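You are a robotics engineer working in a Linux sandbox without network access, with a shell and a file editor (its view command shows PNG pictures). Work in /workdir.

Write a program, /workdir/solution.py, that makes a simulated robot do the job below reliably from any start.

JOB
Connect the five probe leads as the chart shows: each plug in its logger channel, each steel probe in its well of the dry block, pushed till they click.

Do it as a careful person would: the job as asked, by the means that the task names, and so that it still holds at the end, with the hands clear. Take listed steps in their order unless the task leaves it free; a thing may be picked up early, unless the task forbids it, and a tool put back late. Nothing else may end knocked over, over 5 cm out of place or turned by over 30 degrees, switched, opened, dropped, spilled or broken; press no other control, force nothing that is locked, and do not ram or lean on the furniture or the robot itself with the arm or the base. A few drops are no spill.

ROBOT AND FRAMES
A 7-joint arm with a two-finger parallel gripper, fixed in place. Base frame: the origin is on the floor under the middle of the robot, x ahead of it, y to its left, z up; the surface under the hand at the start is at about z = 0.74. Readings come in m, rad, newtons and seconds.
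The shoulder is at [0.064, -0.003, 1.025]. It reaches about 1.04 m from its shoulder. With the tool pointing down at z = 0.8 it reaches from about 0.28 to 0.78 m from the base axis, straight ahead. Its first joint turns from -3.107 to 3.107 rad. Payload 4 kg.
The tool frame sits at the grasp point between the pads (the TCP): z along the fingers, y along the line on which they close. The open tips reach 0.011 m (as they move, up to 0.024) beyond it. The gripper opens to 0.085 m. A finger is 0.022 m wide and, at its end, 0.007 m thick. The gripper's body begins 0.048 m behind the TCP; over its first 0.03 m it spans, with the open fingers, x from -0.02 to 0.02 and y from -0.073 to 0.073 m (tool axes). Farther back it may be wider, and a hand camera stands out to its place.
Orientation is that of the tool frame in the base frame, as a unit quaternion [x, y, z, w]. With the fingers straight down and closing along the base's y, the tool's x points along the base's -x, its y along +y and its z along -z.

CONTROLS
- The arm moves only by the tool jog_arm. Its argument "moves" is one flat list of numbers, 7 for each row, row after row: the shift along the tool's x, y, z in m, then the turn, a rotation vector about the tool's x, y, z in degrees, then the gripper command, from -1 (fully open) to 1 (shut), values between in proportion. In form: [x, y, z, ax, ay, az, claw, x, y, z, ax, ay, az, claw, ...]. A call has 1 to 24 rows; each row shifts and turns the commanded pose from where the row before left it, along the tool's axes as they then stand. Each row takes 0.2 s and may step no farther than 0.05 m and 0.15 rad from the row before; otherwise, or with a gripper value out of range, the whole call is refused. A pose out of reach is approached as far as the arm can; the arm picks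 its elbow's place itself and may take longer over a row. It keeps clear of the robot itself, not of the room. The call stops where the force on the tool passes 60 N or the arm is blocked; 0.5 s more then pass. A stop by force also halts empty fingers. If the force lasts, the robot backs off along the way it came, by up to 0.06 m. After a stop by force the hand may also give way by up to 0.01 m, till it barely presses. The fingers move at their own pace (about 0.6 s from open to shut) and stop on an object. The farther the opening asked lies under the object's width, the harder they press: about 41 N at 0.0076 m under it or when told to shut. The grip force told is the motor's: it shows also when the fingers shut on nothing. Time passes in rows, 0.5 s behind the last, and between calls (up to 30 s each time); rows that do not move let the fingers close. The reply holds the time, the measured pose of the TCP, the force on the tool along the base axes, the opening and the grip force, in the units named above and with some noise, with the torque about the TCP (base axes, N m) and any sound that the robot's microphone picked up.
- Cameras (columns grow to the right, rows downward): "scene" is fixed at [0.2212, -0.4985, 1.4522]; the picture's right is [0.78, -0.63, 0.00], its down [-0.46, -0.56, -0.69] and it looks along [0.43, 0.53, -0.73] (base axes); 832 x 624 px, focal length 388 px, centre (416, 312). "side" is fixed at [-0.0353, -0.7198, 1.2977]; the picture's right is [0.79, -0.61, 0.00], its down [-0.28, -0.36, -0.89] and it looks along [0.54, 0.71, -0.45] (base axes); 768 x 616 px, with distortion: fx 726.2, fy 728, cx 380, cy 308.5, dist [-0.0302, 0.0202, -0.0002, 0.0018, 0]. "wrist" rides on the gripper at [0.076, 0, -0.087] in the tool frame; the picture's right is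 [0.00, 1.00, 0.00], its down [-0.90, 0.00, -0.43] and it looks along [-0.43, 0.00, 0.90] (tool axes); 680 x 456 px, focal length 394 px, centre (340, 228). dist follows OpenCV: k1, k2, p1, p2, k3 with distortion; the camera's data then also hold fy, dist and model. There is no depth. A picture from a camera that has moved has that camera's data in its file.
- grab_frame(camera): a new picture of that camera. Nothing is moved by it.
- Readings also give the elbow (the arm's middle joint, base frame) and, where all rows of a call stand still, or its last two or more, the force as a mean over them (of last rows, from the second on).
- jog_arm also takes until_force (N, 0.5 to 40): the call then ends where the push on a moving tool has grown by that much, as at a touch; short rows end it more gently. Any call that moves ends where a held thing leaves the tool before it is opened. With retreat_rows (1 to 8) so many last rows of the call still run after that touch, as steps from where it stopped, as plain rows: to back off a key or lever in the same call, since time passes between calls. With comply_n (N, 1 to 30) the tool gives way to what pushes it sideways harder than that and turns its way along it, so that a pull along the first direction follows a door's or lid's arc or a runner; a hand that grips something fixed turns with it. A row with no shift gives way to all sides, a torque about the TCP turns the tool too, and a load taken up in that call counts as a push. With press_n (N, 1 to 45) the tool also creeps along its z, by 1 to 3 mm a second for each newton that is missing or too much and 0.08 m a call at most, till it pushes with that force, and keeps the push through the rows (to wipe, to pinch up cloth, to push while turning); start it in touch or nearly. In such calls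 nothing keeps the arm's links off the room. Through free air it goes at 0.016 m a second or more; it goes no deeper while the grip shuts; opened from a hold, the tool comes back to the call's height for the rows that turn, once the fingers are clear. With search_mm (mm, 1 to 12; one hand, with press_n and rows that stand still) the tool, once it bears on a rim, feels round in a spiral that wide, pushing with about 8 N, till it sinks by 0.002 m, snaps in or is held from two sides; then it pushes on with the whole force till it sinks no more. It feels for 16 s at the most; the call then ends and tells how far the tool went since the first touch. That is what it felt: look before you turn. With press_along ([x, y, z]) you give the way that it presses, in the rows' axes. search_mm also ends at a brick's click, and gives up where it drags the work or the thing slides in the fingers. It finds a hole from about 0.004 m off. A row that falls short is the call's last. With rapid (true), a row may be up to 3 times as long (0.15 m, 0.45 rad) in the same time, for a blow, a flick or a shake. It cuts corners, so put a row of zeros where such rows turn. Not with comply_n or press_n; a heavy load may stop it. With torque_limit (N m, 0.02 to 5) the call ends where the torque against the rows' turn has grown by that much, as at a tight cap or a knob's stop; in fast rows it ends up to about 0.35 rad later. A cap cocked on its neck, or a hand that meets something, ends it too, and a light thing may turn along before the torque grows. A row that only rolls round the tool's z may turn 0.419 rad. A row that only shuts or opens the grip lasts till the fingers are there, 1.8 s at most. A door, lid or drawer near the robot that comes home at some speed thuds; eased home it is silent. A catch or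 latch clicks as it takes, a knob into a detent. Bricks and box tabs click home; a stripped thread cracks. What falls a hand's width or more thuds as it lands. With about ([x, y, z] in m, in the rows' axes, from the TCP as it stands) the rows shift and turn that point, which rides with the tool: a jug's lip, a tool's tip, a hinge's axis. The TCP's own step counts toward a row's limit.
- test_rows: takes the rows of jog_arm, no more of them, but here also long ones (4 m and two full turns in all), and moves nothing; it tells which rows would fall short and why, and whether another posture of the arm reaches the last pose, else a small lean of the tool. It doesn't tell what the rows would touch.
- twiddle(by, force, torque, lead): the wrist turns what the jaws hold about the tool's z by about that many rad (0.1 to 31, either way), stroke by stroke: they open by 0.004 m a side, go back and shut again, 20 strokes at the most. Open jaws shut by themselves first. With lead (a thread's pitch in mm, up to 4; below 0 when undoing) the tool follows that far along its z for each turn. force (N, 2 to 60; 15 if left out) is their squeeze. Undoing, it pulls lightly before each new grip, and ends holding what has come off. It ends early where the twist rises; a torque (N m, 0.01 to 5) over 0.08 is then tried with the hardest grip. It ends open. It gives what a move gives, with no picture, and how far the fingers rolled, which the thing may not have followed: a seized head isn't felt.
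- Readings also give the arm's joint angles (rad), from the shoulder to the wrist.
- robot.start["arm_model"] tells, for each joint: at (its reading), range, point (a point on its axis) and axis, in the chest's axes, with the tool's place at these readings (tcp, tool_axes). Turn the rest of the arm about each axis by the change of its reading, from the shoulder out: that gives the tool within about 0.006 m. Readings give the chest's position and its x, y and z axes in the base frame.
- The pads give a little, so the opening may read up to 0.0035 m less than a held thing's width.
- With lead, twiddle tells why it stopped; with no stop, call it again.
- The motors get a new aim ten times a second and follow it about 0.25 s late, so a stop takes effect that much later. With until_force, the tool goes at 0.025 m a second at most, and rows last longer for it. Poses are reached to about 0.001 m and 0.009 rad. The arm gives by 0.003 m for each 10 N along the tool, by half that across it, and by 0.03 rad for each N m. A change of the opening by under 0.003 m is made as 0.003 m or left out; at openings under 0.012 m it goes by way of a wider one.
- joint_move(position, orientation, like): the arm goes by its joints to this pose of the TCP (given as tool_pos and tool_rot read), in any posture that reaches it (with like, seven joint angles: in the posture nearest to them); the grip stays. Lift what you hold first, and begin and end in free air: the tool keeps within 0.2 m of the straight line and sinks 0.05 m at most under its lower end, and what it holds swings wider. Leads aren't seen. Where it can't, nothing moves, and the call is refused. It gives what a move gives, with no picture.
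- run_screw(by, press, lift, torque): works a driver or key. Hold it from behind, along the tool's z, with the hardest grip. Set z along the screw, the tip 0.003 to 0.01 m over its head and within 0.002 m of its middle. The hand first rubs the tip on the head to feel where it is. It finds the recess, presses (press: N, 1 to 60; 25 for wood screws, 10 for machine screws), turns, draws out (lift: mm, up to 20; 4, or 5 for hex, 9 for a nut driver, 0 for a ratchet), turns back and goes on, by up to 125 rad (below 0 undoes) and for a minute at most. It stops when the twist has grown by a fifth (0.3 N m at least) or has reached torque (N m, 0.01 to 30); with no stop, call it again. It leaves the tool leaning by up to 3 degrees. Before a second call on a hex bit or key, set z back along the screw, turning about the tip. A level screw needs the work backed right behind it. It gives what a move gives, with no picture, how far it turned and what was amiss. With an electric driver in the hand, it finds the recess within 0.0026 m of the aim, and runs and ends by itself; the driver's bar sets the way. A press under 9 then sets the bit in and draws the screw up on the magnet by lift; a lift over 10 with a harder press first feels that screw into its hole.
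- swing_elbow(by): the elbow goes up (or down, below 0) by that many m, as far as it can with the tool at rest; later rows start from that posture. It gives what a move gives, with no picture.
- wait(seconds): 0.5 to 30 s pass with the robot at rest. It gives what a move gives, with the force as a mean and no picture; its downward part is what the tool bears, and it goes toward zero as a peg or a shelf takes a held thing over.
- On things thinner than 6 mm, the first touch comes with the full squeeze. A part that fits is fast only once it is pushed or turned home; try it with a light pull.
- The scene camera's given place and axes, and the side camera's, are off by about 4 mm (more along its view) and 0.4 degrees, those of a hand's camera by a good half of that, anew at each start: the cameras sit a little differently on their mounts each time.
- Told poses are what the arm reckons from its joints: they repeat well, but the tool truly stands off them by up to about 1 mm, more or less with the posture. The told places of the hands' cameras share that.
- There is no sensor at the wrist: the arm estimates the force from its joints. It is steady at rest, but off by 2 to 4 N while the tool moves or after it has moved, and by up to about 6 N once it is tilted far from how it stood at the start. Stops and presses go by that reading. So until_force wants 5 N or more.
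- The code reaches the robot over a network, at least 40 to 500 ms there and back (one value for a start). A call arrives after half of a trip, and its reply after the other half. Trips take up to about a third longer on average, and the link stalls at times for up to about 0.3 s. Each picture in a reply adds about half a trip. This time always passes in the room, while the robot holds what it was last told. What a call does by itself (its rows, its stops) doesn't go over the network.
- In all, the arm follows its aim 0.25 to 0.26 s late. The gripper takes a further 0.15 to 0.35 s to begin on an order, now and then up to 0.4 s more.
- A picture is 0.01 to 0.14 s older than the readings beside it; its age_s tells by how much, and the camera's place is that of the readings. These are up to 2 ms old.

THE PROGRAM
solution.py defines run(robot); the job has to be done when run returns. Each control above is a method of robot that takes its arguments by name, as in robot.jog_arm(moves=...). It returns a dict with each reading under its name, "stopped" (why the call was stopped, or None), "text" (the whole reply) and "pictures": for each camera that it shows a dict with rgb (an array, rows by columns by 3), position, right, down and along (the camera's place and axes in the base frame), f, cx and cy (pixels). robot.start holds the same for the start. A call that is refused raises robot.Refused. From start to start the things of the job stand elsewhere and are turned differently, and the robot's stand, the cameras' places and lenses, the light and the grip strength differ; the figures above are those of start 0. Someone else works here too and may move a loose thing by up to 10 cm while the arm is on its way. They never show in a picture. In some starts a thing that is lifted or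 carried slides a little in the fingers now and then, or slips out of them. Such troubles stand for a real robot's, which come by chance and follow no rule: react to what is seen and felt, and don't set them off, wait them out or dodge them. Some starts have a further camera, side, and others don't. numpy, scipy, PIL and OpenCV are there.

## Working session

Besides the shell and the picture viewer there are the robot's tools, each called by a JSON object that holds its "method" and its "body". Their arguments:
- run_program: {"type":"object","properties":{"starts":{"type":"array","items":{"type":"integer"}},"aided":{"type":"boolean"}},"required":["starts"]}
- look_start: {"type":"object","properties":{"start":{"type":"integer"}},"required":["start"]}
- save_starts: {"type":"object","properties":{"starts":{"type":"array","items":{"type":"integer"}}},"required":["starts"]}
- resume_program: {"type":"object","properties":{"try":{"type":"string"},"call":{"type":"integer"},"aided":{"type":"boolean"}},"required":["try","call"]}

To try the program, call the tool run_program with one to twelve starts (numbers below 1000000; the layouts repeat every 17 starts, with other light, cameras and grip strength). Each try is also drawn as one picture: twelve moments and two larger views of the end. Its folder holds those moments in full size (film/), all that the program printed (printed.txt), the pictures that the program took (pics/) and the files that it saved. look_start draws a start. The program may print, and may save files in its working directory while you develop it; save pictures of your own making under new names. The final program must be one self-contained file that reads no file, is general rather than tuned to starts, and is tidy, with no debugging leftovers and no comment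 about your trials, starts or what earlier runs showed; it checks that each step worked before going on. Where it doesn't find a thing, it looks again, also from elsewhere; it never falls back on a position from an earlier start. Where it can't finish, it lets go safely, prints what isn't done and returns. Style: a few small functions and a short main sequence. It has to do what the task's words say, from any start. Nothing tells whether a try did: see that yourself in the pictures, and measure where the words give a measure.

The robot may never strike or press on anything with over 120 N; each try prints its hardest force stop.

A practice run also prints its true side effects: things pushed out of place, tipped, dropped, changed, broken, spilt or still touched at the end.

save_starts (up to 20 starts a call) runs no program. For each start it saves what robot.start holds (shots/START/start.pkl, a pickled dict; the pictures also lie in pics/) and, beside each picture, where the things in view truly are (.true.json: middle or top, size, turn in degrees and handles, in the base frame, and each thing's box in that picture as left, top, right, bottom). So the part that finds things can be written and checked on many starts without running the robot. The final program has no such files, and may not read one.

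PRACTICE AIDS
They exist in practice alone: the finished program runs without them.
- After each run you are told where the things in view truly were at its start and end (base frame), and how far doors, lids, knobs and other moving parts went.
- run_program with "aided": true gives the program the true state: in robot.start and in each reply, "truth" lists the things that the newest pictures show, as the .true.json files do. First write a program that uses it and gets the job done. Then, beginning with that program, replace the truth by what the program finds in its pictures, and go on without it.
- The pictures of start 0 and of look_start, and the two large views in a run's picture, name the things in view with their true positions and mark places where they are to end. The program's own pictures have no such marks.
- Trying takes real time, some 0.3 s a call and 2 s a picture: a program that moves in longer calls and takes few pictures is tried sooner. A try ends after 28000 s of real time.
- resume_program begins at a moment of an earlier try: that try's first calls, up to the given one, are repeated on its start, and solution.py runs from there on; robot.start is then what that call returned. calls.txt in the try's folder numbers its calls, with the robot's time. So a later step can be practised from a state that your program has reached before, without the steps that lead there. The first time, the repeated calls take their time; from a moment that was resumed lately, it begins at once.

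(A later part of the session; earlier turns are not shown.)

{"method": "run_program", "body": {"starts": [31,32,33,34,35,36,37,38,39,40,41,42], "aided": false}}

```text
start 31: the program ran to its end; ended at 1743 s after 897 calls; force stops 0; side effects: none; picture: runs/031_start31/film.png
truly, at the start (base frame, m): red lead middle [0.621, 0.209, 0.743]; red plug middle [0.491, 0.23, 0.747], turned -90.0 degrees; red probe middle [0.476, 0.19, 0.747], turned -90.0 degrees; yellow lead middle [0.688, -0.367, 0.743]; yellow plug middle [0.562, -0.328, 0.747], turned -98.0 degrees; yellow probe middle [0.542, -0.366, 0.747], turned -98.0 degrees; green lead middle [0.678, 0.343, 0.743]; green plug middle [0.55, 0.386, 0.747], turned -102.0 degrees; green probe middle [0.537, 0.348, 0.747], turned -97.0 degrees; blue lead middle [0.555, -0.269, 0.794]; blue plug middle [0.449, -0.275, 0.747], turned -74.0 degrees; blue probe middle [0.445, -0.318, 0.747], turned -74.0 degrees; white lead middle [0.73, 0.273, 0.744]; white plug middle [0.619, 0.296, 0.747], turned -83.0 degrees; white probe middle [0.571, 0.264, 0.747], turned -90.0 degrees; probe logger middle [0.573, 0.053, 0.783], turned -87.0 degrees
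truly, at the end (base frame, m): red lead middle [0.434, -0.032, 0.765]; red plug middle [0.502, 0.128, 0.782], turned 95.0 degrees; red probe middle [0.563, -0.177, 0.782], turned 87.0 degrees; yellow lead middle [0.434, -0.014, 0.762]; yellow plug middle [0.505, 0.089, 0.782], turned -87.0 degrees; yellow probe middle [0.568, -0.097, 0.782], turned 87.0 degrees; green lead middle [0.456, -0.103, 0.77]; green plug middle [0.506, 0.049, 0.782], turned -87.0 degrees; green probe middle [0.561, -0.257, 0.782], turned 87.0 degrees; blue lead middle [0.433, -0.077, 0.753]; blue plug middle [0.51, 0.009, 0.782], turned 94.0 degrees; blue probe middle [0.564, -0.137, 0.782], turned 87.0 degrees; white lead middle [0.435, -0.134, 0.757]; white plug middle [0.511, -0.031, 0.782], turned -87.0 degrees; white probe middle [0.562, -0.217, 0.782], turned 87.0 degrees; dry block middle [0.614, -0.179, 0.791], turned -92.0 degrees
Trying again: the arm did not get through (stopped in row 3: the held thing left the tool; the commanded pose is now the measured one).
Trying again: the fingers did not get down to the blue lead.
Trying again: the fingers did not get down to the blue lead.
All five leads are connected.
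wl:None calls 897 pics 216 t 1742.7 real 2862 cpu 102

start 32: the program ran to its end; ended at 1148 s after 549 calls; force stops 0; side effects: none; picture: runs/031_start32/film.png
truly, at the start (base frame, m): red lead middle [0.499, 0.142, 0.804]; red plug middle [0.432, 0.206, 0.747], turned -118.0 degrees; red probe middle [0.4, 0.177, 0.747], turned -118.0 degrees; yellow lead middle [0.496, -0.314, 0.743]; yellow plug middle [0.363, -0.319, 0.747], turned -74.0 degrees; yellow probe middle [0.36, -0.362, 0.747], turned -74.0 degrees; green lead middle [0.615, 0.397, 0.743]; green plug middle [0.484, 0.398, 0.747], turned -82.0 degrees; green probe middle [0.475, 0.356, 0.747], turned -82.0 degrees; blue lead middle [0.644, -0.461, 0.743]; blue plug middle [0.527, -0.403, 0.747], turned -108.0 degrees; blue probe middle [0.5, -0.437, 0.747], turned -108.0 degrees; white lead middle [0.624, 0.26, 0.743]; white plug middle [0.499, 0.296, 0.747], turned -97.0 degrees; white probe middle [0.479, 0.258, 0.747], turned -97.0 degrees; probe logger middle [0.52, 0.057, 0.783], turned -86.0 degrees
truly, at the end (base frame, m): red lead middle [0.358, -0.01, 0.766]; red plug middle [0.45, 0.132, 0.782], turned 95.0 degrees; red probe middle [0.419, -0.172, 0.782], turned 83.0 degrees; yellow lead middle [0.331, 0.008, 0.754]; yellow plug middle [0.453, 0.092, 0.782], turned 95.0 degrees; yellow probe middle [0.428, -0.093, 0.782], turned 83.0 degrees; green lead middle [0.347, -0.089, 0.768]; green plug middle [0.454, 0.052, 0.782], turned 95.0 degrees; green probe middle [0.409, -0.251, 0.782], turned 83.0 degrees; blue lead middle [0.326, -0.046, 0.757]; blue plug middle [0.457, 0.012, 0.782], turned 94.0 degrees; blue probe middle [0.423, -0.132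, 0.782], turned 83.0 degrees; white lead middle [0.331, -0.108, 0.767]; white plug middle [0.46, -0.027, 0.782], turned -87.0 degrees; white probe middle [0.414, -0.212, 0.782], turned 83.0 degrees; dry block middle [0.468, -0.178, 0.791], turned -97.0 degrees
All five leads are connected.
 calls 549 pics 128 t 1148.3 real 2346 cpu 68

start 33: the program ran to its end; ended at 1332 s after 617 calls; force stops 0; side effects: none; picture: runs/031_start33/film.png
truly, at the start (base frame, m): red lead middle [0.261, 0.533, 0.797]; red plug middle [0.208, 0.463, 0.747], turned -38.0 degrees; red probe middle [0.231, 0.426, 0.747], turned -38.0 degrees; yellow lead middle [0.632, 0.267, 0.743]; yellow plug middle [0.54, 0.172, 0.747], turned -30.0 degrees; yellow probe middle [0.567, 0.139, 0.747], turned -30.0 degrees; green lead middle [0.279, 0.803, 0.743]; green plug middle [0.149, 0.787, 0.747], turned -74.0 degrees; green probe middle [0.145, 0.744, 0.747], turned -74.0 degrees; blue lead middle [0.761, 0.11, 0.743]; blue plug middle [0.635, 0.075, 0.747], turned -66.0 degrees; blue probe middle [0.638, 0.032, 0.747], turned -66.0 degrees; white lead middle [0.265, 0.635, 0.743]; white plug middle [0.156, 0.563, 0.747], turned -48.0 degrees; white probe middle [0.172, 0.523, 0.747], turned -48.0 degrees; dry block middle [0.519, 0.339, 0.791], turned -39.0 degrees
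truly, at the end (base frame, m): red lead middle [0.32, 0.354, 0.777]; red plug middle [0.244, 0.496, 0.782], turned 138.0 degrees; red probe middle [0.487, 0.3, 0.782], turned 142.0 degrees; yellow lead middle [0.295, 0.336, 0.756]; yellow plug middle [0.274, 0.469, 0.782], turned -44.0 degrees; yellow probe middle [0.426, 0.352, 0.782], turned 140.0 degrees; green lead middle [0.367, 0.285, 0.764]; green plug middle [0.303, 0.442, 0.782], turned 137.0 degrees; green probe middle [0.549, 0.25, 0.782], turned 140.0 degrees; blue lead middle [0.328, 0.284, 0.758]; blue plug middle [0.332, 0.413, 0.782], turned -42.0 degrees; blue probe middle [0.457, 0.326, 0.782], turned 140.0 degrees; white lead middle [0.372, 0.249, 0.76]; white plug middle [0.361, 0.387, 0.782], turned 137.0 degrees; white probe middle [0.519, 0.275, 0.782], turned 141.0 degrees; probe logger middle [0.348, 0.489, 0.783], turned -43.0 degrees
All five leads are connected.
 calls 617 pics 140 t 1332.1 real 2558 cpu 69

start 34: the program ran to its end; ended at 1228 s after 606 calls; force stops 0; side effects: none; picture: runs/031_start34/film.png
truly, at the start (base frame, m): red lead middle [0.407, 0.29, 0.761]; red plug middle [0.341, 0.211, 0.747], turned -68.0 degrees; red probe middle [0.342, 0.169, 0.747], turned -68.0 degrees; yellow lead middle [0.568, -0.25, 0.743]; yellow plug middle [0.442, -0.216, 0.747], turned -96.0 degrees; yellow probe middle [0.422, -0.254, 0.747], turned -96.0 degrees; green lead middle [0.565, 0.433, 0.743]; green plug middle [0.448, 0.491, 0.747], turned -107.0 degrees; green probe middle [0.422, 0.457, 0.747], turned -107.0 degrees; blue lead middle [0.64, -0.376, 0.743]; blue plug middle [0.511, -0.353, 0.747], turned -91.0 degrees; blue probe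 middle [0.495, -0.393, 0.747], turned -91.0 degrees; white lead middle [0.452, 0.444, 0.748]; white plug middle [0.343, 0.381, 0.747], turned -58.0 degrees; white probe middle [0.351, 0.339, 0.747], turned -58.0 degrees; probe logger middle [0.453, 0.155, 0.783], turned -89.0 degrees
truly, at the end (base frame, m): red lead middle [0.352, 0.076, 0.766]; red plug middle [0.388, 0.234, 0.782], turned 92.0 degrees; red probe middle [0.443, -0.078, 0.782], turned 91.0 degrees; yellow lead middle [0.308, 0.085, 0.757]; yellow plug middle [0.388, 0.193, 0.782], turned 93.0 degrees; yellow probe middle [0.441, 0.002, 0.782], turned 91.0 degrees; green lead middle [0.372, 0.007, 0.794]; green plug middle [0.389, 0.154, 0.782], turned 92.0 degrees; green probe middle [0.444, -0.159, 0.782], turned 91.0 degrees; blue lead middle [0.311, -0.006, 0.773]; blue plug middle [0.389, 0.114, 0.782], turned 91.0 degrees; blue probe middle [0.442, -0.039, 0.782], turned -89.0 degrees; white lead middle [0.326, -0.031, 0.754]; white plug middle [0.391, 0.074, 0.782], turned -89.0 degrees; white probe middle [0.443, -0.118, 0.782], turned 91.0 degrees; probe logger middle [0.454, 0.155, 0.783], turned -89.0 degrees
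All five leads are connected.
wr:2.5 wl:None calls 606 pics 142 t 1228.3 real 2397 cpu 68

start 35: the program ran to its end; ended at 1140 s after 574 calls; force stops 0; side effects: none; picture: runs/031_start35/film.png
truly, at the start (base frame, m): red lead middle [0.26, 0.52, 0.743]; red plug middle [0.246, 0.406, 0.747], turned -20.0 degrees; red probe middle [0.278, 0.377, 0.747], turned -20.0 degrees; yellow lead middle [0.629, 0.172, 0.743]; yellow plug middle [0.496, 0.177, 0.747], turned -77.0 degrees; yellow probe middle [0.49, 0.135, 0.747], turned -77.0 degrees; green lead middle [0.223, 0.712, 0.744]; green plug middle [0.099, 0.672, 0.747], turned -65.0 degrees; green probe middle [0.104, 0.628, 0.747], turned -62.0 degrees; blue lead middle [0.795, 0.081, 0.743]; blue plug middle [0.671, 0.039, 0.747], turned -63.0 degrees; blue probe middle [0.675, -0.003, 0.747], turned -63.0 degrees; white lead middle [0.25, 0.665, 0.744]; white plug middle [0.151, 0.585, 0.747], turned -39.0 degrees; white probe middle [0.168, 0.542, 0.747], turned -42.0 degrees; probe logger middle [0.376, 0.446, 0.783], turned -40.0 degrees
truly, at the end (base frame, m): red lead middle [0.339, 0.303, 0.774]; red plug middle [0.273, 0.448, 0.782], turned 140.0 degrees; red probe middle [0.515, 0.256, 0.782], turned -46.0 degrees; yellow lead middle [0.311, 0.288, 0.758]; yellow plug middle [0.303, 0.421, 0.782], turned -40.0 degrees; yellow probe middle [0.458, 0.312, 0.782], turned 134.0 degrees; green lead middle [0.388, 0.226, 0.768]; green plug middle [0.334, 0.396, 0.782], turned 141.0 degrees; green probe middle [0.571, 0.198, 0.782], turned 134.0 degrees; blue lead middle [0.372, 0.219, 0.766]; blue plug middle [0.364, 0.37, 0.782], turned 140.0 degrees;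 blue probe middle [0.487, 0.284, 0.782], turned -46.0 degrees; white lead middle [0.403, 0.207, 0.77]; white plug middle [0.395, 0.344, 0.782], turned -39.0 degrees; white probe middle [0.543, 0.227, 0.782], turned 134.0 degrees; probe logger middle [0.376, 0.446, 0.783], turned -40.0 degrees
All five leads are connected.
 calls 574 pics 135 t 1139.8 real 2300 cpu 72

start 36: the program ran to its end; ended at 1197 s after 582 calls; force stops 0; side effects: none; picture: runs/031_start36/film.png
truly, at the start (base frame, m): red lead middle [0.597, 0.175, 0.743]; red plug middle [0.477, 0.226, 0.747], turned -104.0 degrees; red probe middle [0.452, 0.19, 0.747], turned -104.0 degrees; yellow lead middle [0.505, -0.372, 0.743]; yellow plug middle [0.381, -0.338, 0.747], turned -102.0 degrees; yellow probe middle [0.358, -0.374, 0.747], turned -102.0 degrees; green lead middle [0.47, 0.41, 0.743]; green plug middle [0.348, 0.362, 0.747], turned -60.0 degrees; green probe middle [0.355, 0.32, 0.747], turned -60.0 degrees; blue lead middle [0.692, -0.48, 0.743]; blue plug middle [0.57, -0.431, 0.747], turned -103.0 degrees; blue probe middle [0.547, -0.467, 0.747], turned -103.0 degrees; white lead middle [0.478, 0.251, 0.743]; white plug middle [0.364, 0.239, 0.747], turned -100.0 degrees; white probe middle [0.341, 0.203, 0.747], turned -100.0 degrees; probe logger middle [0.515, 0.039, 0.783], turned -102.0 degrees
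truly, at the end (base frame, m): red lead middle [0.4, -0.027, 0.784]; red plug middle [0.468, 0.13, 0.782], turned 79.0 degrees; red probe middle [0.436, -0.186, 0.782], turned 85.0 degrees; yellow lead middle [0.347, 0.009, 0.758]; yellow plug middle [0.46, 0.091, 0.782], turned 79.0 degrees; yellow probe middle [0.441, -0.106, 0.782], turned 85.0 degrees; green lead middle [0.376, -0.093, 0.765]; green plug middle [0.451, 0.052, 0.782], turned -102.0 degrees; green probe middle [0.43, -0.266, 0.782], turned 85.0 degrees; blue lead middle [0.328, -0.052, 0.758]; blue plug middle [0.441, 0.013, 0.782], turned 79.0 degrees; blue probe middle [0.439, -0.146, 0.782], turned 86.0 degrees; white lead middle [0.403, -0.12, 0.767]; white plug middle [0.434, -0.026, 0.782], turned -103.0 degrees; white probe middle [0.433, -0.226, 0.782], turned 85.0 degrees; probe logger middle [0.515, 0.039, 0.783], turned -102.0 degrees
All five leads are connected.
 calls 582 pics 127 t 1196.8 real 2433 cpu 65

start 37: the program ran to its end; ended at 1431 s after 611 calls; force stops 0; side effects: none; picture: runs/031_start37/film.png
truly, at the start (base frame, m): red lead middle [0.325, 0.441, 0.744]; red plug middle [0.29, 0.353, 0.747], turned -57.0 degrees; red probe middle [0.299, 0.311, 0.747], turned -57.0 degrees; yellow lead middle [0.849, 0.26, 0.743]; yellow plug middle [0.73, 0.207, 0.747], turned -57.0 degrees; yellow probe middle [0.739, 0.165, 0.747], turned -57.0 degrees; green lead middle [0.266, 0.526, 0.743]; green plug middle [0.16, 0.451, 0.747], turned -46.0 degrees; green probe middle [0.177, 0.411, 0.747], turned -46.0 degrees; blue lead middle [0.904, 0.157, 0.743]; blue plug middle [0.777, 0.126, 0.747], turned -67.0 degrees; blue probe middle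 [0.778, 0.083, 0.747], turned -67.0 degrees; white lead middle [0.215, 0.701, 0.743]; white plug middle [0.164, 0.581, 0.747], turned -14.0 degrees; white probe middle [0.2, 0.556, 0.747], turned -14.0 degrees; dry block middle [0.55, 0.225, 0.791], turned -59.0 degrees
truly, at the end (base frame, m): red lead middle [0.375, 0.296, 0.759]; red plug middle [0.337, 0.451, 0.782], turned -46.0 degrees; red probe middle [0.507, 0.199, 0.782], turned 121.0 degrees; yellow lead middle [0.324, 0.286, 0.756]; yellow plug middle [0.365, 0.422, 0.782], turned 134.0 degrees; yellow probe middle [0.465, 0.267, 0.782], turned 121.0 degrees; green lead middle [0.387, 0.207, 0.755]; green plug middle [0.392, 0.393, 0.782], turned -21.0 degrees; green probe middle [0.549, 0.13, 0.782], turned 121.0 degrees; blue lead middle [0.365, 0.227, 0.762]; blue plug middle [0.42, 0.364, 0.782], turned 134.0 degrees; blue probe middle [0.486, 0.233, 0.782], turned 121.0 degrees; white lead middle [0.395, 0.197, 0.761]; white plug middle [0.448, 0.335, 0.782], turned 133.0 degrees; white probe middle [0.528, 0.165, 0.782], turned 121.0 degrees; probe logger middle [0.44, 0.438, 0.783], turned -47.0 degrees
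All five leads are connected.
 calls 611 pics 145 t 1430.5 real 2576 cpu 73

start 38: the program ran to its end; ended at 1174 s after 582 calls; force stops 0; side effects: none; picture: runs/031_start38/film.png
truly, at the start (base frame, m): red lead middle [0.494, 0.196, 0.743]; red plug middle [0.363, 0.193, 0.747], turned -80.0 degrees; red probe middle [0.355, 0.151, 0.747], turned -80.0 degrees; yellow lead middle [0.502, -0.363, 0.743]; yellow plug middle [0.371, -0.357, 0.747], turned -84.0 degrees; yellow probe middle [0.36, -0.398, 0.747], turned -84.0 degrees; green lead middle [0.602, 0.412, 0.743]; green plug middle [0.471, 0.405, 0.747], turned -78.0 degrees; green probe middle [0.464, 0.363, 0.747], turned -78.0 degrees; blue lead middle [0.656, -0.466, 0.743]; blue plug middle [0.528, -0.44, 0.747], turned -93.0 degrees; blue probe middle [0.511, -0.479, 0.747], turned -93.0 degrees; white lead middle [0.456, 0.345, 0.743]; white plug middle [0.33, 0.311, 0.747], turned -66.0 degrees; white probe middle [0.333, 0.268, 0.747], turned -66.0 degrees; probe logger middle [0.511, 0.057, 0.783], turned -83.0 degrees
truly, at the end (base frame, m): red lead middle [0.358, -0.018, 0.76]; red plug middle [0.437, 0.128, 0.782], turned -83.0 degrees; red probe middle [0.434, -0.177, 0.782], turned 85.0 degrees; yellow lead middle [0.382, -0.02, 0.763]; yellow plug middle [0.442, 0.088, 0.781], turned 98.0 degrees; yellow probe middle [0.44, -0.097, 0.782], turned 86.0 degrees; green lead middle [0.361, -0.1, 0.789]; green plug middle [0.447, 0.049, 0.782], turned -83.0 degrees; green probe middle [0.427, -0.256, 0.782], turned 85.0 degrees; blue lead middle [0.336, -0.054, 0.756]; blue plug middle [0.452, 0.009, 0.782], turned 98.0 degrees; blue probe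 middle [0.437, -0.137, 0.782], turned -95.0 degrees; white lead middle [0.342, -0.085, 0.771]; white plug middle [0.456, -0.031, 0.782], turned -85.0 degrees; white probe middle [0.43, -0.216, 0.782], turned 85.0 degrees; dry block middle [0.484, -0.181, 0.791], turned -94.0 degrees
All five leads are connected.
 calls 582 pics 135 t 1174.0 real 2390 cpu 69

start 39: the program ran to its end; ended at 1186 s after 565 calls; force stops 0; side effects: none; picture: runs/031_start39/film.png
truly, at the start (base frame, m): red lead middle [0.457, 0.202, 0.743]; red plug middle [0.346, 0.162, 0.747], turned -83.0 degrees; red probe middle [0.335, 0.121, 0.747], turned -83.0 degrees; yellow lead middle [0.459, -0.244, 0.744]; yellow plug middle [0.351, -0.165, 0.747], turned -107.0 degrees; yellow probe middle [0.325, -0.198, 0.747], turned -107.0 degrees; green lead middle [0.451, 0.41, 0.743]; green plug middle [0.326, 0.373, 0.747], turned -64.0 degrees; green probe middle [0.329, 0.33, 0.747], turned -64.0 degrees; blue lead middle [0.452, -0.309, 0.743]; blue plug middle [0.324, -0.334, 0.747], turned -70.0 degrees; blue probe middle [0.323, -0.377, 0.747], turned -70.0 degrees; white lead middle [0.672, 0.304, 0.743]; white plug middle [0.557, 0.366, 0.747], turned -109.0 degrees; white probe middle [0.53, 0.333, 0.747], turned -109.0 degrees; dry block middle [0.525, -0.13, 0.791], turned -90.0 degrees
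truly, at the end (base frame, m): red lead middle [0.374, 0.026, 0.761]; red plug middle [0.466, 0.179, 0.782], turned 86.0 degrees; red probe middle [0.474, -0.13, 0.782], turned 90.0 degrees; yellow lead middle [0.361, 0.045, 0.756]; yellow plug middle [0.462, 0.138, 0.782], turned 88.0 degrees; yellow probe middle [0.474, -0.05, 0.782], turned 90.0 degrees; green lead middle [0.397, -0.05, 0.776]; green plug middle [0.46, 0.099, 0.782], turned -93.0 degrees; green probe middle [0.475, -0.21, 0.782], turned 90.0 degrees; blue lead middle [0.353, -0.01, 0.756]; blue plug middle [0.457, 0.059, 0.782], turned 87.0 degrees; blue probe middle [0.474, -0.09, 0.782], turned 90.0 degrees; white lead middle [0.363, -0.074, 0.765]; white plug middle [0.455, 0.019, 0.782], turned -94.0 degrees; white probe middle [0.474, -0.17, 0.782], turned 90.0 degrees; dry block middle [0.525, -0.13, 0.791], turned -90.0 degrees
All five leads are connected.
 calls 565 pics 132 t 1185.5 real 2338 cpu 68

start 40: the program ran to its end; ended at 167 s after 82 calls; force stops 0; side effects: none; picture: runs/031_start40/film.png
truly, at the start (base frame, m): red lead middle [0.349, 0.428, 0.743]; red plug middle [0.272, 0.346, 0.747], turned -63.0 degrees; red probe middle [0.277, 0.303, 0.747], turned -63.0 degrees; yellow lead middle [0.704, 0.061, 0.743]; yellow plug middle [0.595, -0.012, 0.747], turned -48.0 degrees; yellow probe middle [0.61, -0.052, 0.747], turned -48.0 degrees; green lead middle [0.355, 0.631, 0.744]; green plug middle [0.222, 0.628, 0.747], turned -82.0 degrees; green probe middle [0.218, 0.588, 0.747], turned -78.0 degrees; blue lead middle [0.914, 0.072, 0.743]; blue plug middle [0.788, 0.036, 0.747], turned -65.0 degrees; blue probe middle [0.791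, -0.007, 0.747], turned -65.0 degrees; white lead middle [0.312, 0.547, 0.743]; white plug middle [0.204, 0.472, 0.747], turned -44.0 degrees; white probe middle [0.222, 0.433, 0.747], turned -44.0 degrees; probe logger middle [0.455, 0.364, 0.783], turned -44.0 degrees
truly, at the end (base frame, m): red lead middle [0.275, 0.5, 0.746]; red plug middle [0.23, 0.365, 0.748], turned 174.0 degrees; red probe middle [0.115, 0.513, 0.748], turned 120.0 degrees; yellow lead middle [0.704, 0.061, 0.743]; yellow plug middle [0.595, -0.012, 0.747], turned -48.0 degrees; yellow probe middle [0.61, -0.052, 0.747], turned -48.0 degrees; green lead middle [0.355, 0.631, 0.744]; green plug middle [0.222, 0.628, 0.747], turned -82.0 degrees; green probe middle [0.218, 0.588, 0.747], turned -78.0 degrees; blue lead middle [0.914, 0.072, 0.743]; blue plug middle [0.788, 0.036, 0.747], turned -65.0 degrees; blue probe middle [0.791, -0.007, 0.747], turned -65.0 degrees; white lead middle [0.312, 0.546, 0.743]; white plug middle [0.204, 0.472, 0.747], turned -46.0 degrees; white probe middle [0.222, 0.433, 0.747], turned -44.0 degrees; probe logger middle [0.455, 0.364, 0.783], turned -44.0 degrees
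Trying again: the arm did not get through (out of reach).
Trying again: the arm did not get through (out of reach).
Trying again: the arm did not get through (out of reach).
Trying again: the arm did not get through (out of reach).
Stopped: the arm did not get through (out of reach).
Not connected: red plug, red probe, yellow plug, yellow probe, green plug, green probe, blue plug, blue probe, white plug, white probe.
 calls 82 pics 20 t 166.6 real 315 cpu 34

start 41: the program ran to its end; ended at 1216 s after 558 calls; force stops 0; side effects: none; picture: runs/031_start41/film.png
truly, at the start (base frame, m): red lead middle [0.29, 0.645, 0.743]; red plug middle [0.184, 0.579, 0.747], turned -56.0 degrees; red probe middle [0.194, 0.537, 0.747], turned -56.0 degrees; yellow lead middle [0.555, 0.178, 0.743]; yellow plug middle [0.424, 0.153, 0.747], turned -59.0 degrees; yellow probe middle [0.432, 0.111, 0.747], turned -59.0 degrees; green lead middle [0.129, 0.653, 0.743]; green plug middle [0.002, 0.621, 0.747], turned -67.0 degrees; green probe middle [0.003, 0.578, 0.747], turned -67.0 degrees; blue lead middle [0.691, 0.145, 0.743]; blue plug middle [0.596, 0.055, 0.747], turned -38.0 degrees; blue probe middle [0.618, 0.018, 0.747], turned -38.0 degrees; white lead middle [0.173, 0.606, 0.744]; white plug middle [0.09, 0.525, 0.747], turned -62.0 degrees; white probe middle [0.095, 0.483, 0.747], turned -62.0 degrees; probe logger middle [0.288, 0.43, 0.783], turned -19.0 degrees
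truly, at the end (base frame, m): red lead middle [0.275, 0.262, 0.768]; red plug middle [0.191, 0.395, 0.782], turned -18.0 degrees; red probe middle [0.453, 0.26, 0.782], turned 130.0 degrees; yellow lead middle [0.245, 0.253, 0.767]; yellow plug middle [0.229, 0.382, 0.782], turned -21.0 degrees; yellow probe middle [0.4, 0.32, 0.782], turned 131.0 degrees; green lead middle [0.322, 0.205, 0.773]; green plug middle [0.266, 0.368, 0.781], turned -20.0 degrees; green probe middle [0.505, 0.199, 0.782], turned 131.0 degrees; blue lead middle [0.29, 0.221, 0.77]; blue plug middle [0.304, 0.355, 0.782], turned 161.0 degrees; blue probe middle [0.426, 0.289, 0.782], turned -49.0 degrees; white lead middle [0.358, 0.195, 0.763]; white plug middle [0.342, 0.342, 0.782], turned 160.0 degrees; white probe middle [0.478, 0.229, 0.782], turned 131.0 degrees; dry block middle [0.491, 0.292, 0.791], turned -49.0 degrees
All five leads are connected.
 calls 558 pics 132 t 1215.5 real 2321 cpu 68

start 42: the program ran to its end; ended at 1057 s after 550 calls; force stops 0; side effects: none; picture: runs/031_start42/film.png
truly, at the start (base frame, m): red lead middle [0.318, 0.445, 0.744]; red plug middle [0.223, 0.366, 0.747], turned -56.0 degrees; red probe middle [0.233, 0.324, 0.747], turned -56.0 degrees; yellow lead middle [0.779, 0.13, 0.743]; yellow probe middle [0.684, 0.019, 0.747], turned -49.0 degrees; green lead middle [0.289, 0.706, 0.743]; green plug middle [0.175, 0.643, 0.747], turned -52.0 degrees; green probe middle [0.188, 0.602, 0.747], turned -52.0 degrees; blue lead middle [0.737, 0.017, 0.743]; blue plug middle [0.655, -0.087, 0.747], turned -7.0 degrees; blue probe middle [0.693, -0.107, 0.747], turned -7.0 degrees; white lead middle [0.325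, 0.524, 0.743]; white plug middle [0.196, 0.5, 0.747], turned -70.0 degrees; white probe middle [0.195, 0.457, 0.747], turned -70.0 degrees; probe logger middle [0.398, 0.334, 0.783], turned -38.0 degrees; dry block middle [0.57, 0.164, 0.791], turned -67.0 degrees
truly, at the end (base frame, m): red lead middle [0.346, 0.19, 0.756]; red plug middle [0.295, 0.331, 0.782], turned 156.0 degrees; red probe middle [0.524, 0.145, 0.782], turned 112.0 degrees; yellow lead middle [0.309, 0.202, 0.776]; yellow plug middle [0.326, 0.307, 0.783], turned -34.0 degrees; yellow probe middle [0.493, 0.219, 0.782], turned 113.0 degrees; green lead middle [0.375, 0.126, 0.768]; green plug middle [0.358, 0.282, 0.782], turned -37.0 degrees; green probe middle [0.555, 0.071, 0.782], turned 112.0 degrees; blue lead middle [0.352, 0.165, 0.758]; blue plug middle [0.39, 0.258, 0.782], turned 143.0 degrees; blue probe middle [0.509, 0.182, 0.782], turned 113.0 degrees; white lead middle [0.395, 0.103, 0.754]; white plug middle [0.421, 0.233, 0.782], turned 143.0 degrees; white probe middle [0.539, 0.108, 0.782], turned 113.0 degrees; dry block middle [0.57, 0.164, 0.791], turned -67.0 degrees
All five leads are connected.
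 calls 550 pics 126 t 1057.0 real 2236 cpu 64
```

```bash
cd /workdir; ls; wc -l src/*; cat runs/031_start40/printed.txt | tail -40; ls runs/031_start40
```

```text
S.py
_s.py
build.py
cal.pkl
collect.py
data.py
dbg.py
e_1.py
e_10.py
e_2.py
e_3.py
e_4.py
e_5.py
e_6.py
e_7.py
e_8.py
e_9.py
ed.py
endm.py
exp
geo.py
kind.pkl
kind2.pkl
last.sh
lg.sh
lib0.py
log.txt
mkres.py
mont.py
mounts.pkl
ov.py
pics
pinch.pkl
pm.py
pv.py
runs
shots
sol018.py
sol023.py
sol024.py
sol031.py
solution.py
src
start0
sumr.sh
t_box.py
t_cal.py
t_cal2.py
t_chart.py
t_chart2.py
t_col.py
t_cov.py
t_cov2.py
t_cov3.py
t_crop.py
t_depth.py
t_drape.py
t_end.py
t_fc.py
t_gap.py
t_hold.py
t_kind.py
t_kind2.py
t_kind3.py
t_kind4.py
t_kind5.py
t_kind6.py
t_kind7.py
t_land.py
t_land2.py
t_lean.py
t_miss.py
t_pin.py
t_pinch.py
t_pinch2.py
t_push.py
t_push2.py
t_roll.py
t_seat.py
t_sym.py
t_top.py
t_x.py
v
x1.py
x2.py
x3.py
xlib.py
  101 src/a_base.py
   27 src/a_hand.py
  110 src/b_view.py
  147 src/c_boxes.py
   75 src/d_ends.py
   74 src/e_chart.py
  192 src/f_arm.py
  157 src/g_bench.py
   66 src/g_hold.py
  121 src/h_grasp.py
   81 src/i_carry.py
  212 src/j_seat.py
  104 src/k_main.py
 1467 total
Trying again: the arm did not get through (out of reach).
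Trying again: the arm did not get through (out of reach).
Trying again: the arm did not get through (out of reach).
Trying again: the arm did not get through (out of reach).
Stopped: the arm did not get through (out of reach).
Not connected: red plug, red probe, yellow plug, yellow probe, green plug, green probe, blue plug, blue probe, white plug, white probe.
 calls 82 pics 20 t 166.6 real 315 cpu 34
calls.txt
film
film.png
log.txt
pics
printed.txt
solution.py
state_0037.pkl
state_0060.pkl
views.pkl
```

```bash
cd /workdir; cat src/a_base.py src/a_hand.py src/f_arm.py
```

```text
"""Connects five probe leads: each plug to its logger channel, each probe to its dry block well.

The hand camera finds the two boxes and the lead ends. An end is gripped by its barrel from above, with the
camera on the cable side, so that pin and socket can both be seen between the fingers.
Lengths are in metres and angles in radians.
"""
from collections import Counter
from contextlib import suppress
from dataclasses import dataclass, replace
from functools import cache
from itertools import combinations, permutations, product

import cv2
import numpy as np
from scipy.ndimage import map_coordinates
from scipy.optimize import least_squares, minimize
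from scipy.spatial.transform import Rotation

TABLE = 0.74
UP = np.array([0.0, 0.0, 1.0])
COLOURS = ("red", "yellow", "green", "blue", "white")
OTHER = {"plug": "probe", "probe": "plug"}

BARREL_LENGTH, BARREL_RADIUS, BOOT_LENGTH, PIN_RADIUS = 0.030, 0.007, 0.010, 0.003
PIN_LENGTH = {"plug": 0.010, "probe": 0.040}
RIMS = ((-0.0407, 0.00175), (-0.0306, 0.0035), (-0.0005, 0.007))

LABELS = {"plug": "12345", "probe": "ABCDE"}
BOX_WIDTH, BOX_DEPTH = 0.2, 0.1
BOX_HEIGHT = {"plug": 0.087, "probe": 0.102}
SAFE_PUSH = {"plug": (12, 14, 16, 14, 12), "probe": (14, 16, 18, 16, 14)}
SOCKET_Z, SOCKET_PITCH, SOCKET_RADIUS = TABLE + 0.042, 0.04, 0.0032

CHART_WIDTH, CHART_HEIGHT, CHART_FOOT, CHART_SLOPE = 0.42, 0.30, 0.006, np.radians(60)
CHART_ROWS, CHART_COLUMN, BAR_LENGTH = 0.222 - 0.03 * np.arange(5), 0.137, 0.193

CLEAR_HEIGHT, HANG_HEIGHT = TABLE + 0.31, TABLE + 0.62
HANG_OFFSET, SNAG_FORCE = 0.06, 8
GRIP_BEHIND, GRIP_TILT, GRIP_OPENING = 0.02, 0.14, 0.024

FINGERS_MIDDLE = np.array([0.011, 0.0, -0.008])
CAMERA_PLACE = np.array([0.0755, 0.0, -0.0868])
CAMERA_AXES = np.array([[0.0, 1.0, 0.0], [-0.90283, 0.0, -0.43], [-0.43, 0.0, 0.90283]])


# ---------------------------------------------------------------- geometry

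def unit(v):
    return v / np.linalg.norm(v, axis=-1, keepdims=True)


def heading(yaw, pitch=0.0):
    return np.array([np.cos(yaw) * np.cos(pitch), np.sin(yaw) * np.cos(pitch), np.sin(pitch)])


def left_of(yaw):
    return heading(yaw + np.pi / 2)


def yaw_of(v):
    return np.arctan2(v[1], v[0])


def nearest_turn(angle, to):
    return to + (angle - to + np.pi) % (2 * np.pi) - np.pi


def at_height(point, z):
    return np.concatenate([np.asarray(point)[..., :2], np.full(np.shape(point)[:-1] + (1,), z)], axis=-1)


def flat_distance(a, b):
    return np.linalg.norm((np.asarray(a) - b)[..., :2], axis=-1)


def sample(image, uv):
    return map_coordinates(image, [uv[..., 1], uv[..., 0]], order=1, mode="nearest")


def blur(image, sigma):
    return cv2.GaussianBlur(image, (0, 0), sigma)


def ramp(x, low, high):
    return np.clip((x - low) / (high - low), 0, 1)


def peak(values):
    """The index of the maximum, with its fraction."""
    top = np.clip(values.argmax(), 1, len(values) - 2)
    before, middle, after = values[top - 1:top + 2]
    return top + np.clip((before - after) / min(2 * (before - 2 * middle + after), -1e-9), -1, 1)


def climb(score, start, steps):
    """The nearby maximum of score, and the score there."""
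    start, steps = np.asarray(start, float), np.asarray(steps, float)
    simplex = np.vstack([np.zeros(len(steps)), np.eye(len(steps))])
    best = minimize(lambda u: -score(start + u * steps), simplex[0], method="Nelder-Mead",
                    options={"initial_simplex": simplex, "xatol": 0.02, "fatol": 1e-4})
    return start + best.x * steps, -best.fun
# ---------------------------------------------------------------- the hand's shape

def finger_reach(opening):
    return np.interp(opening, [0.026, 0.055, 0.085], [0.024, 0.020, 0.011])


def hand_parts(opening):
    """The hand as convex parts in the tool frame, each given by two level rectangles (x0, x1, y0, y1, z)."""
    gap, tip, knuckle = opening / 2, finger_reach(opening), np.interp(opening, [0.024, 0.085], [0.065, 0.074])
    finger = [[(-0.011, 0.011, gap, gap + 0.007, tip), (-0.012, 0.012, gap, gap + 0.014, tip - 0.039)],
              [(-0.02, 0.02, gap + 0.002, gap + 0.014, tip - 0.039), (-0.02, 0.02, 0.005, 0.02, -0.08)],
              [(-0.014, 0.014, gap + 0.003, gap + 0.029, tip - 0.044), (-0.014, 0.014, 0.02, knuckle, -0.065)],
              [(-0.02, 0.02, 0.02, knuckle, -0.065), (-0.038, 0.038, 0, 0.05, -0.095)]]
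    body = [[(-0.038, 0.038, -0.038, 0.038, -0.095), (-0.048, 0.048, -0.048, 0.048, -0.3)],
            [(-0.057, -0.035, -0.017, 0.017, z) for z in (-0.082, -0.115)],
            [(0.063, 0.098, -0.017, 0.017, z) for z in (-0.082, -0.118)],
            [(0.035, 0.08, -0.045, 0.045, z) for z in (-0.135, -0.165)]]
    parts = np.array([[[(x, y, r[4]) for x, y in ((r[0], r[2]), (r[1], r[2]), (r[1], r[3]), (r[0], r[3]))] for r in part]
                      for part in finger + finger + body])
    parts[:len(finger), ..., 1] *= -1
    return parts


def hand_points(opening):
    """Points along the edges of the hand's parts, in the tool frame."""
    rings = np.linspace(*hand_parts(opening).swapaxes(0, 1), 6)
    return np.linspace(rings, np.roll(rings, 1, axis=2), 3, endpoint=False).reshape(-1, 3)
# ---------------------------------------------------------------- the arm

@dataclass
class Pose:
    """The tool: its -x points along yaw, tilt leans the fingers that way and roll turns them about that line."""
    place: np.ndarray
    yaw: float
    tilt: float = 0.0
    roll: float = 0.0

    @staticmethod
    def of(place, axes, near):
        yaw, roll, lean_back = Rotation.from_matrix(axes * [-1, 1, -1]).as_euler("ZXY")
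        return Pose(place, nearest_turn(yaw, near), -lean_back, roll)

    @property
    def axes(self):
        return Rotation.from_euler("ZXY", [self.yaw, self.roll, -self.tilt]).as_matrix() * [-1, 1, -1]

    def shifted(self, by):
        return replace(self, place=self.place + by)

    def at_height(self, z):
        return replace(self, place=at_height(self.place, z))

    def from_tool(self, points):
        return self.place + points @ self.axes.T


class Mishap(Exception):
    """A step did not work."""


class Snag(Mishap):
    """The held end has caught on another lead."""


class Arm:
    """The robot's controls in terms of poses. Yaw is counted on through full turns, as the last joint is."""
    UPPER_ARM, FOREARM, WRIST_TO_TOOL = 0.4208, 0.3143, 0.3095

    def __init__(self, robot):
        self.robot, self.reading, self.claw, self.snaps = robot, robot.start, -1.0, 0
        self.shoulder = robot.start["chest position"] + at_height(robot.start["arm_model"]["point"][0], 0)

    @property
    def pose(self):
        place, axes = np.array(self.reading["tool_pos"]), Rotation.from_quat(self.reading["tool_rot"]).as_matrix()
        return Pose.of(place, axes, self.azimuth(place) + self.reading["joint angles"][6] - np.pi)

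    @property
    def force(self):
        return np.array(self.reading["wrist_force"])

    @property
    def opening(self):
        return self.reading["opening"]

    def azimuth(self, place):
        return yaw_of(place - self.shoulder)

    def polar(self, radius, azimuth, z):
        return at_height(self.shoulder + radius * heading(azimuth), z)

    def strain(self, pose):
        """Infinite out of reach with the elbow up; else how near the upper arm is to upright, where it may flip over."""
        fingers = pose.axes[:, 2]
        wrist = pose.place - self.WRIST_TO_TOOL * fingers - self.shoulder
        span = np.linalg.norm(wrist)
        if not 0.255 < span < 0.722:
            return np.inf
        upper, fore = (np.arccos((span ** 2 + near ** 2 - far ** 2) / (2 * span * near))
                       for near, far in permutations((self.UPPER_ARM, self.FOREARM)))
        rise = np.arcsin(wrist[2] / span)
        return max(rise + upper - 1.47, 0) if heading(yaw_of(wrist), rise - fore) @ fingers > np.cos(1.85) else np.inf

    def leaned(self, pose):
        """The pose, with the fingers leaning from or to the shoulder as little as takes the strain off the arm."""
        best, least = pose, np.inf
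        for lean in sorted(np.arange(-20, 55) * 0.02, key=abs):
            if abs(lean) >= least:
                break
            turn = Rotation.from_rotvec(-lean * left_of(self.azimuth(pose.place))).as_matrix()
            leaning = Pose.of(pose.place, turn @ pose.axes, pose.yaw)
            cost = abs(lean) + 8 * self.strain(leaning)
            if cost < least:
                best, least = leaning, cost
        return best

    def wound(self, pose, near=None):
        """The pose with the count of turns that suits the last joint, and if that allows, is close to near."""
        def cost(yaw):
            last_joint = yaw - self.azimuth(pose.place) + np.pi
            return 8 * max(abs(last_joint) - 2.9, 0) + 0.4 * abs(yaw - (self.pose.yaw if near is None else near))

        return replace(pose, yaw=min(pose.yaw + 2 * np.pi * np.arange(-3, 4), key=cost))

    def eased(self, yaw, place):
        """The yaw closest to this one and to the present one that leaves the last joint well inside its range."""
        return np.clip(nearest_turn(yaw, self.pose.yaw), self.azimuth(place) - 2 * np.pi + 0.4, self.azimuth(place) - 0.4)

    def between(self, start, goal, step, swing=False):
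        """Poses a row apart from start to goal: along a straight line, or swinging round the shoulder."""
        ends = np.array([[*p.place, p.yaw, p.tilt, p.roll, flat_distance(p.place, self.shoulder), self.azimuth(p.place)]
                         for p in (start, goal)])
        change = ends[1] - ends[0]
        length = np.linalg.norm([change[2], change[6], change[7] * ends[:, 6].max()] if swing else change[:3])
        count = int(max(length / step, np.abs(change[3:6]).sum() / 0.14)) + 1
        return [Pose(self.polar(v[6], v[7], v[2]) if swing else v[:3], *v[3:6])
                for v in np.linspace(*ends, count + 1)[1:]]

    def jog(self, rows, **options):
        """Runs the rows; False if they were stopped or fell short."""
        for first in range(0, len(rows), 24):
            moves = [value for row in rows[first:first + 24] for value in (*map(float, row), self.claw)]
            self.reading = self.robot.jog_arm(moves=moves, **options)
            self.snaps += "snap" in str(self.reading.get("heard"))
            if self.reading["stopped"] or "out of reach" in self.reading["text"]:
                return False
        return True

    def go(self, *goals, step=0.045, **options):
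        """Goes straight through the goals; False if it was stopped."""
        poses = [self.pose]
        for goal in goals:
            poses += self.between(poses[-1], goal, step)
        return self.jog([[*(b.place - a.place) @ a.axes, *Rotation.from_matrix(a.axes.T @ b.axes).as_rotvec(degrees=True)]
                         for a, b in zip(poses, poses[1:])], **options)

    def fly(self, *goals, step=0.04, swing=False, **options):
        """Goes through free air, leaning where the reach asks for it and cutting past a stretch that is out of reach.

        With until_force, a pull that strong makes it go back the way it came.
        """
        poses, done = [self.pose], 0
        for goal in goals:
            poses += self.between(poses[-1], goal, step, swing)
        poses[1:] = map(self.leaned, poses[1:])
        for skip in (1, 4, 8):
            if self.go(*poses[done + skip:] or poses[-1:], **options):
                return
            done = np.argmin([np.linalg.norm(p.place - self.pose.place) + 0.2 * abs(p.yaw - self.pose.yaw) for p in poses])
            if self.reading["stopped"] and options and self.holding:
                self.go(*poses[max(done - 1, 0)::-1])
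                raise Snag("the held lead has caught on something")
            if self.reading["stopped"]:
                break
        raise Mishap(f"the arm did not get through ({self.reading['stopped'] or 'out of reach'})")

    def travel(self, goal):
        """With an empty hand: goes up over everything on the table, round to the goal and down to it."""
        height, joints = max(goal.place[2], CLEAR_HEIGHT), self.reading["joint angles"]
        if abs(joints[0] - self.azimuth(self.pose.place)) > 1.5 or joints[5] < 0:
            self.take_stance()
        if self.pose.place[2] < CLEAR_HEIGHT - 0.01:
            self.fly(self.pose.at_height(CLEAR_HEIGHT))
        self.fly(goal.at_height(height), goal, swing=True)

    def take_stance(self):
        """Brings the arm into the posture that all later moves start from: elbow up, hand high."""
        self.fly(self.pose.at_height(max(self.pose.place[2], TABLE + 0.38)))
        for azimuth in np.clip(self.azimuth(self.pose.place), -0.6, 1.1) + np.array([0, -0.4, 0.4, -0.8]):
            pose = Pose(self.polar(0.38, azimuth, TABLE + 0.38), azimuth - 0.5)
            with suppress(self.robot.Refused):
                self.reading = self.robot.joint_move(position=pose.place.tolist(), like=[azimuth, 0.2, 0, 1.6, 0, 1.3, 2.6],
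                                                     orientation=Rotation.from_matrix(pose.axes).as_quat().tolist())
                return

    def settle(self, goal):
        """Corrects the last small miss of the goal."""
        for _ in range(3):
            if np.abs(self.pose.place - goal.place).max() > 0.0005:
                self.go(goal)
        if np.abs(self.pose.place - goal.place).max() > 0.002 or np.abs(self.pose.axes - goal.axes).max() > 0.03:
            raise Mishap("the arm fell short of its goal")

    @property
    def holding(self):
        return self.claw > 0.9 and self.opening > 0.002

    def release(self):
        """Opens the fingers, after lowering what they hold till it bears."""
        if self.holding:
            self.go(self.pose.at_height(TABLE + 0.026), step=0.01, until_force=7)
        self.open_to(GRIP_OPENING)

    def open_to(self, width):
        self.claw = 1 - 2 * float(width) / 0.085
        self.jog([np.zeros(6)])

    def view(self, lens):
        return View(self.robot.grab_frame(camera="wrist")["pictures"]["wrist"], lens, self.opening)
```

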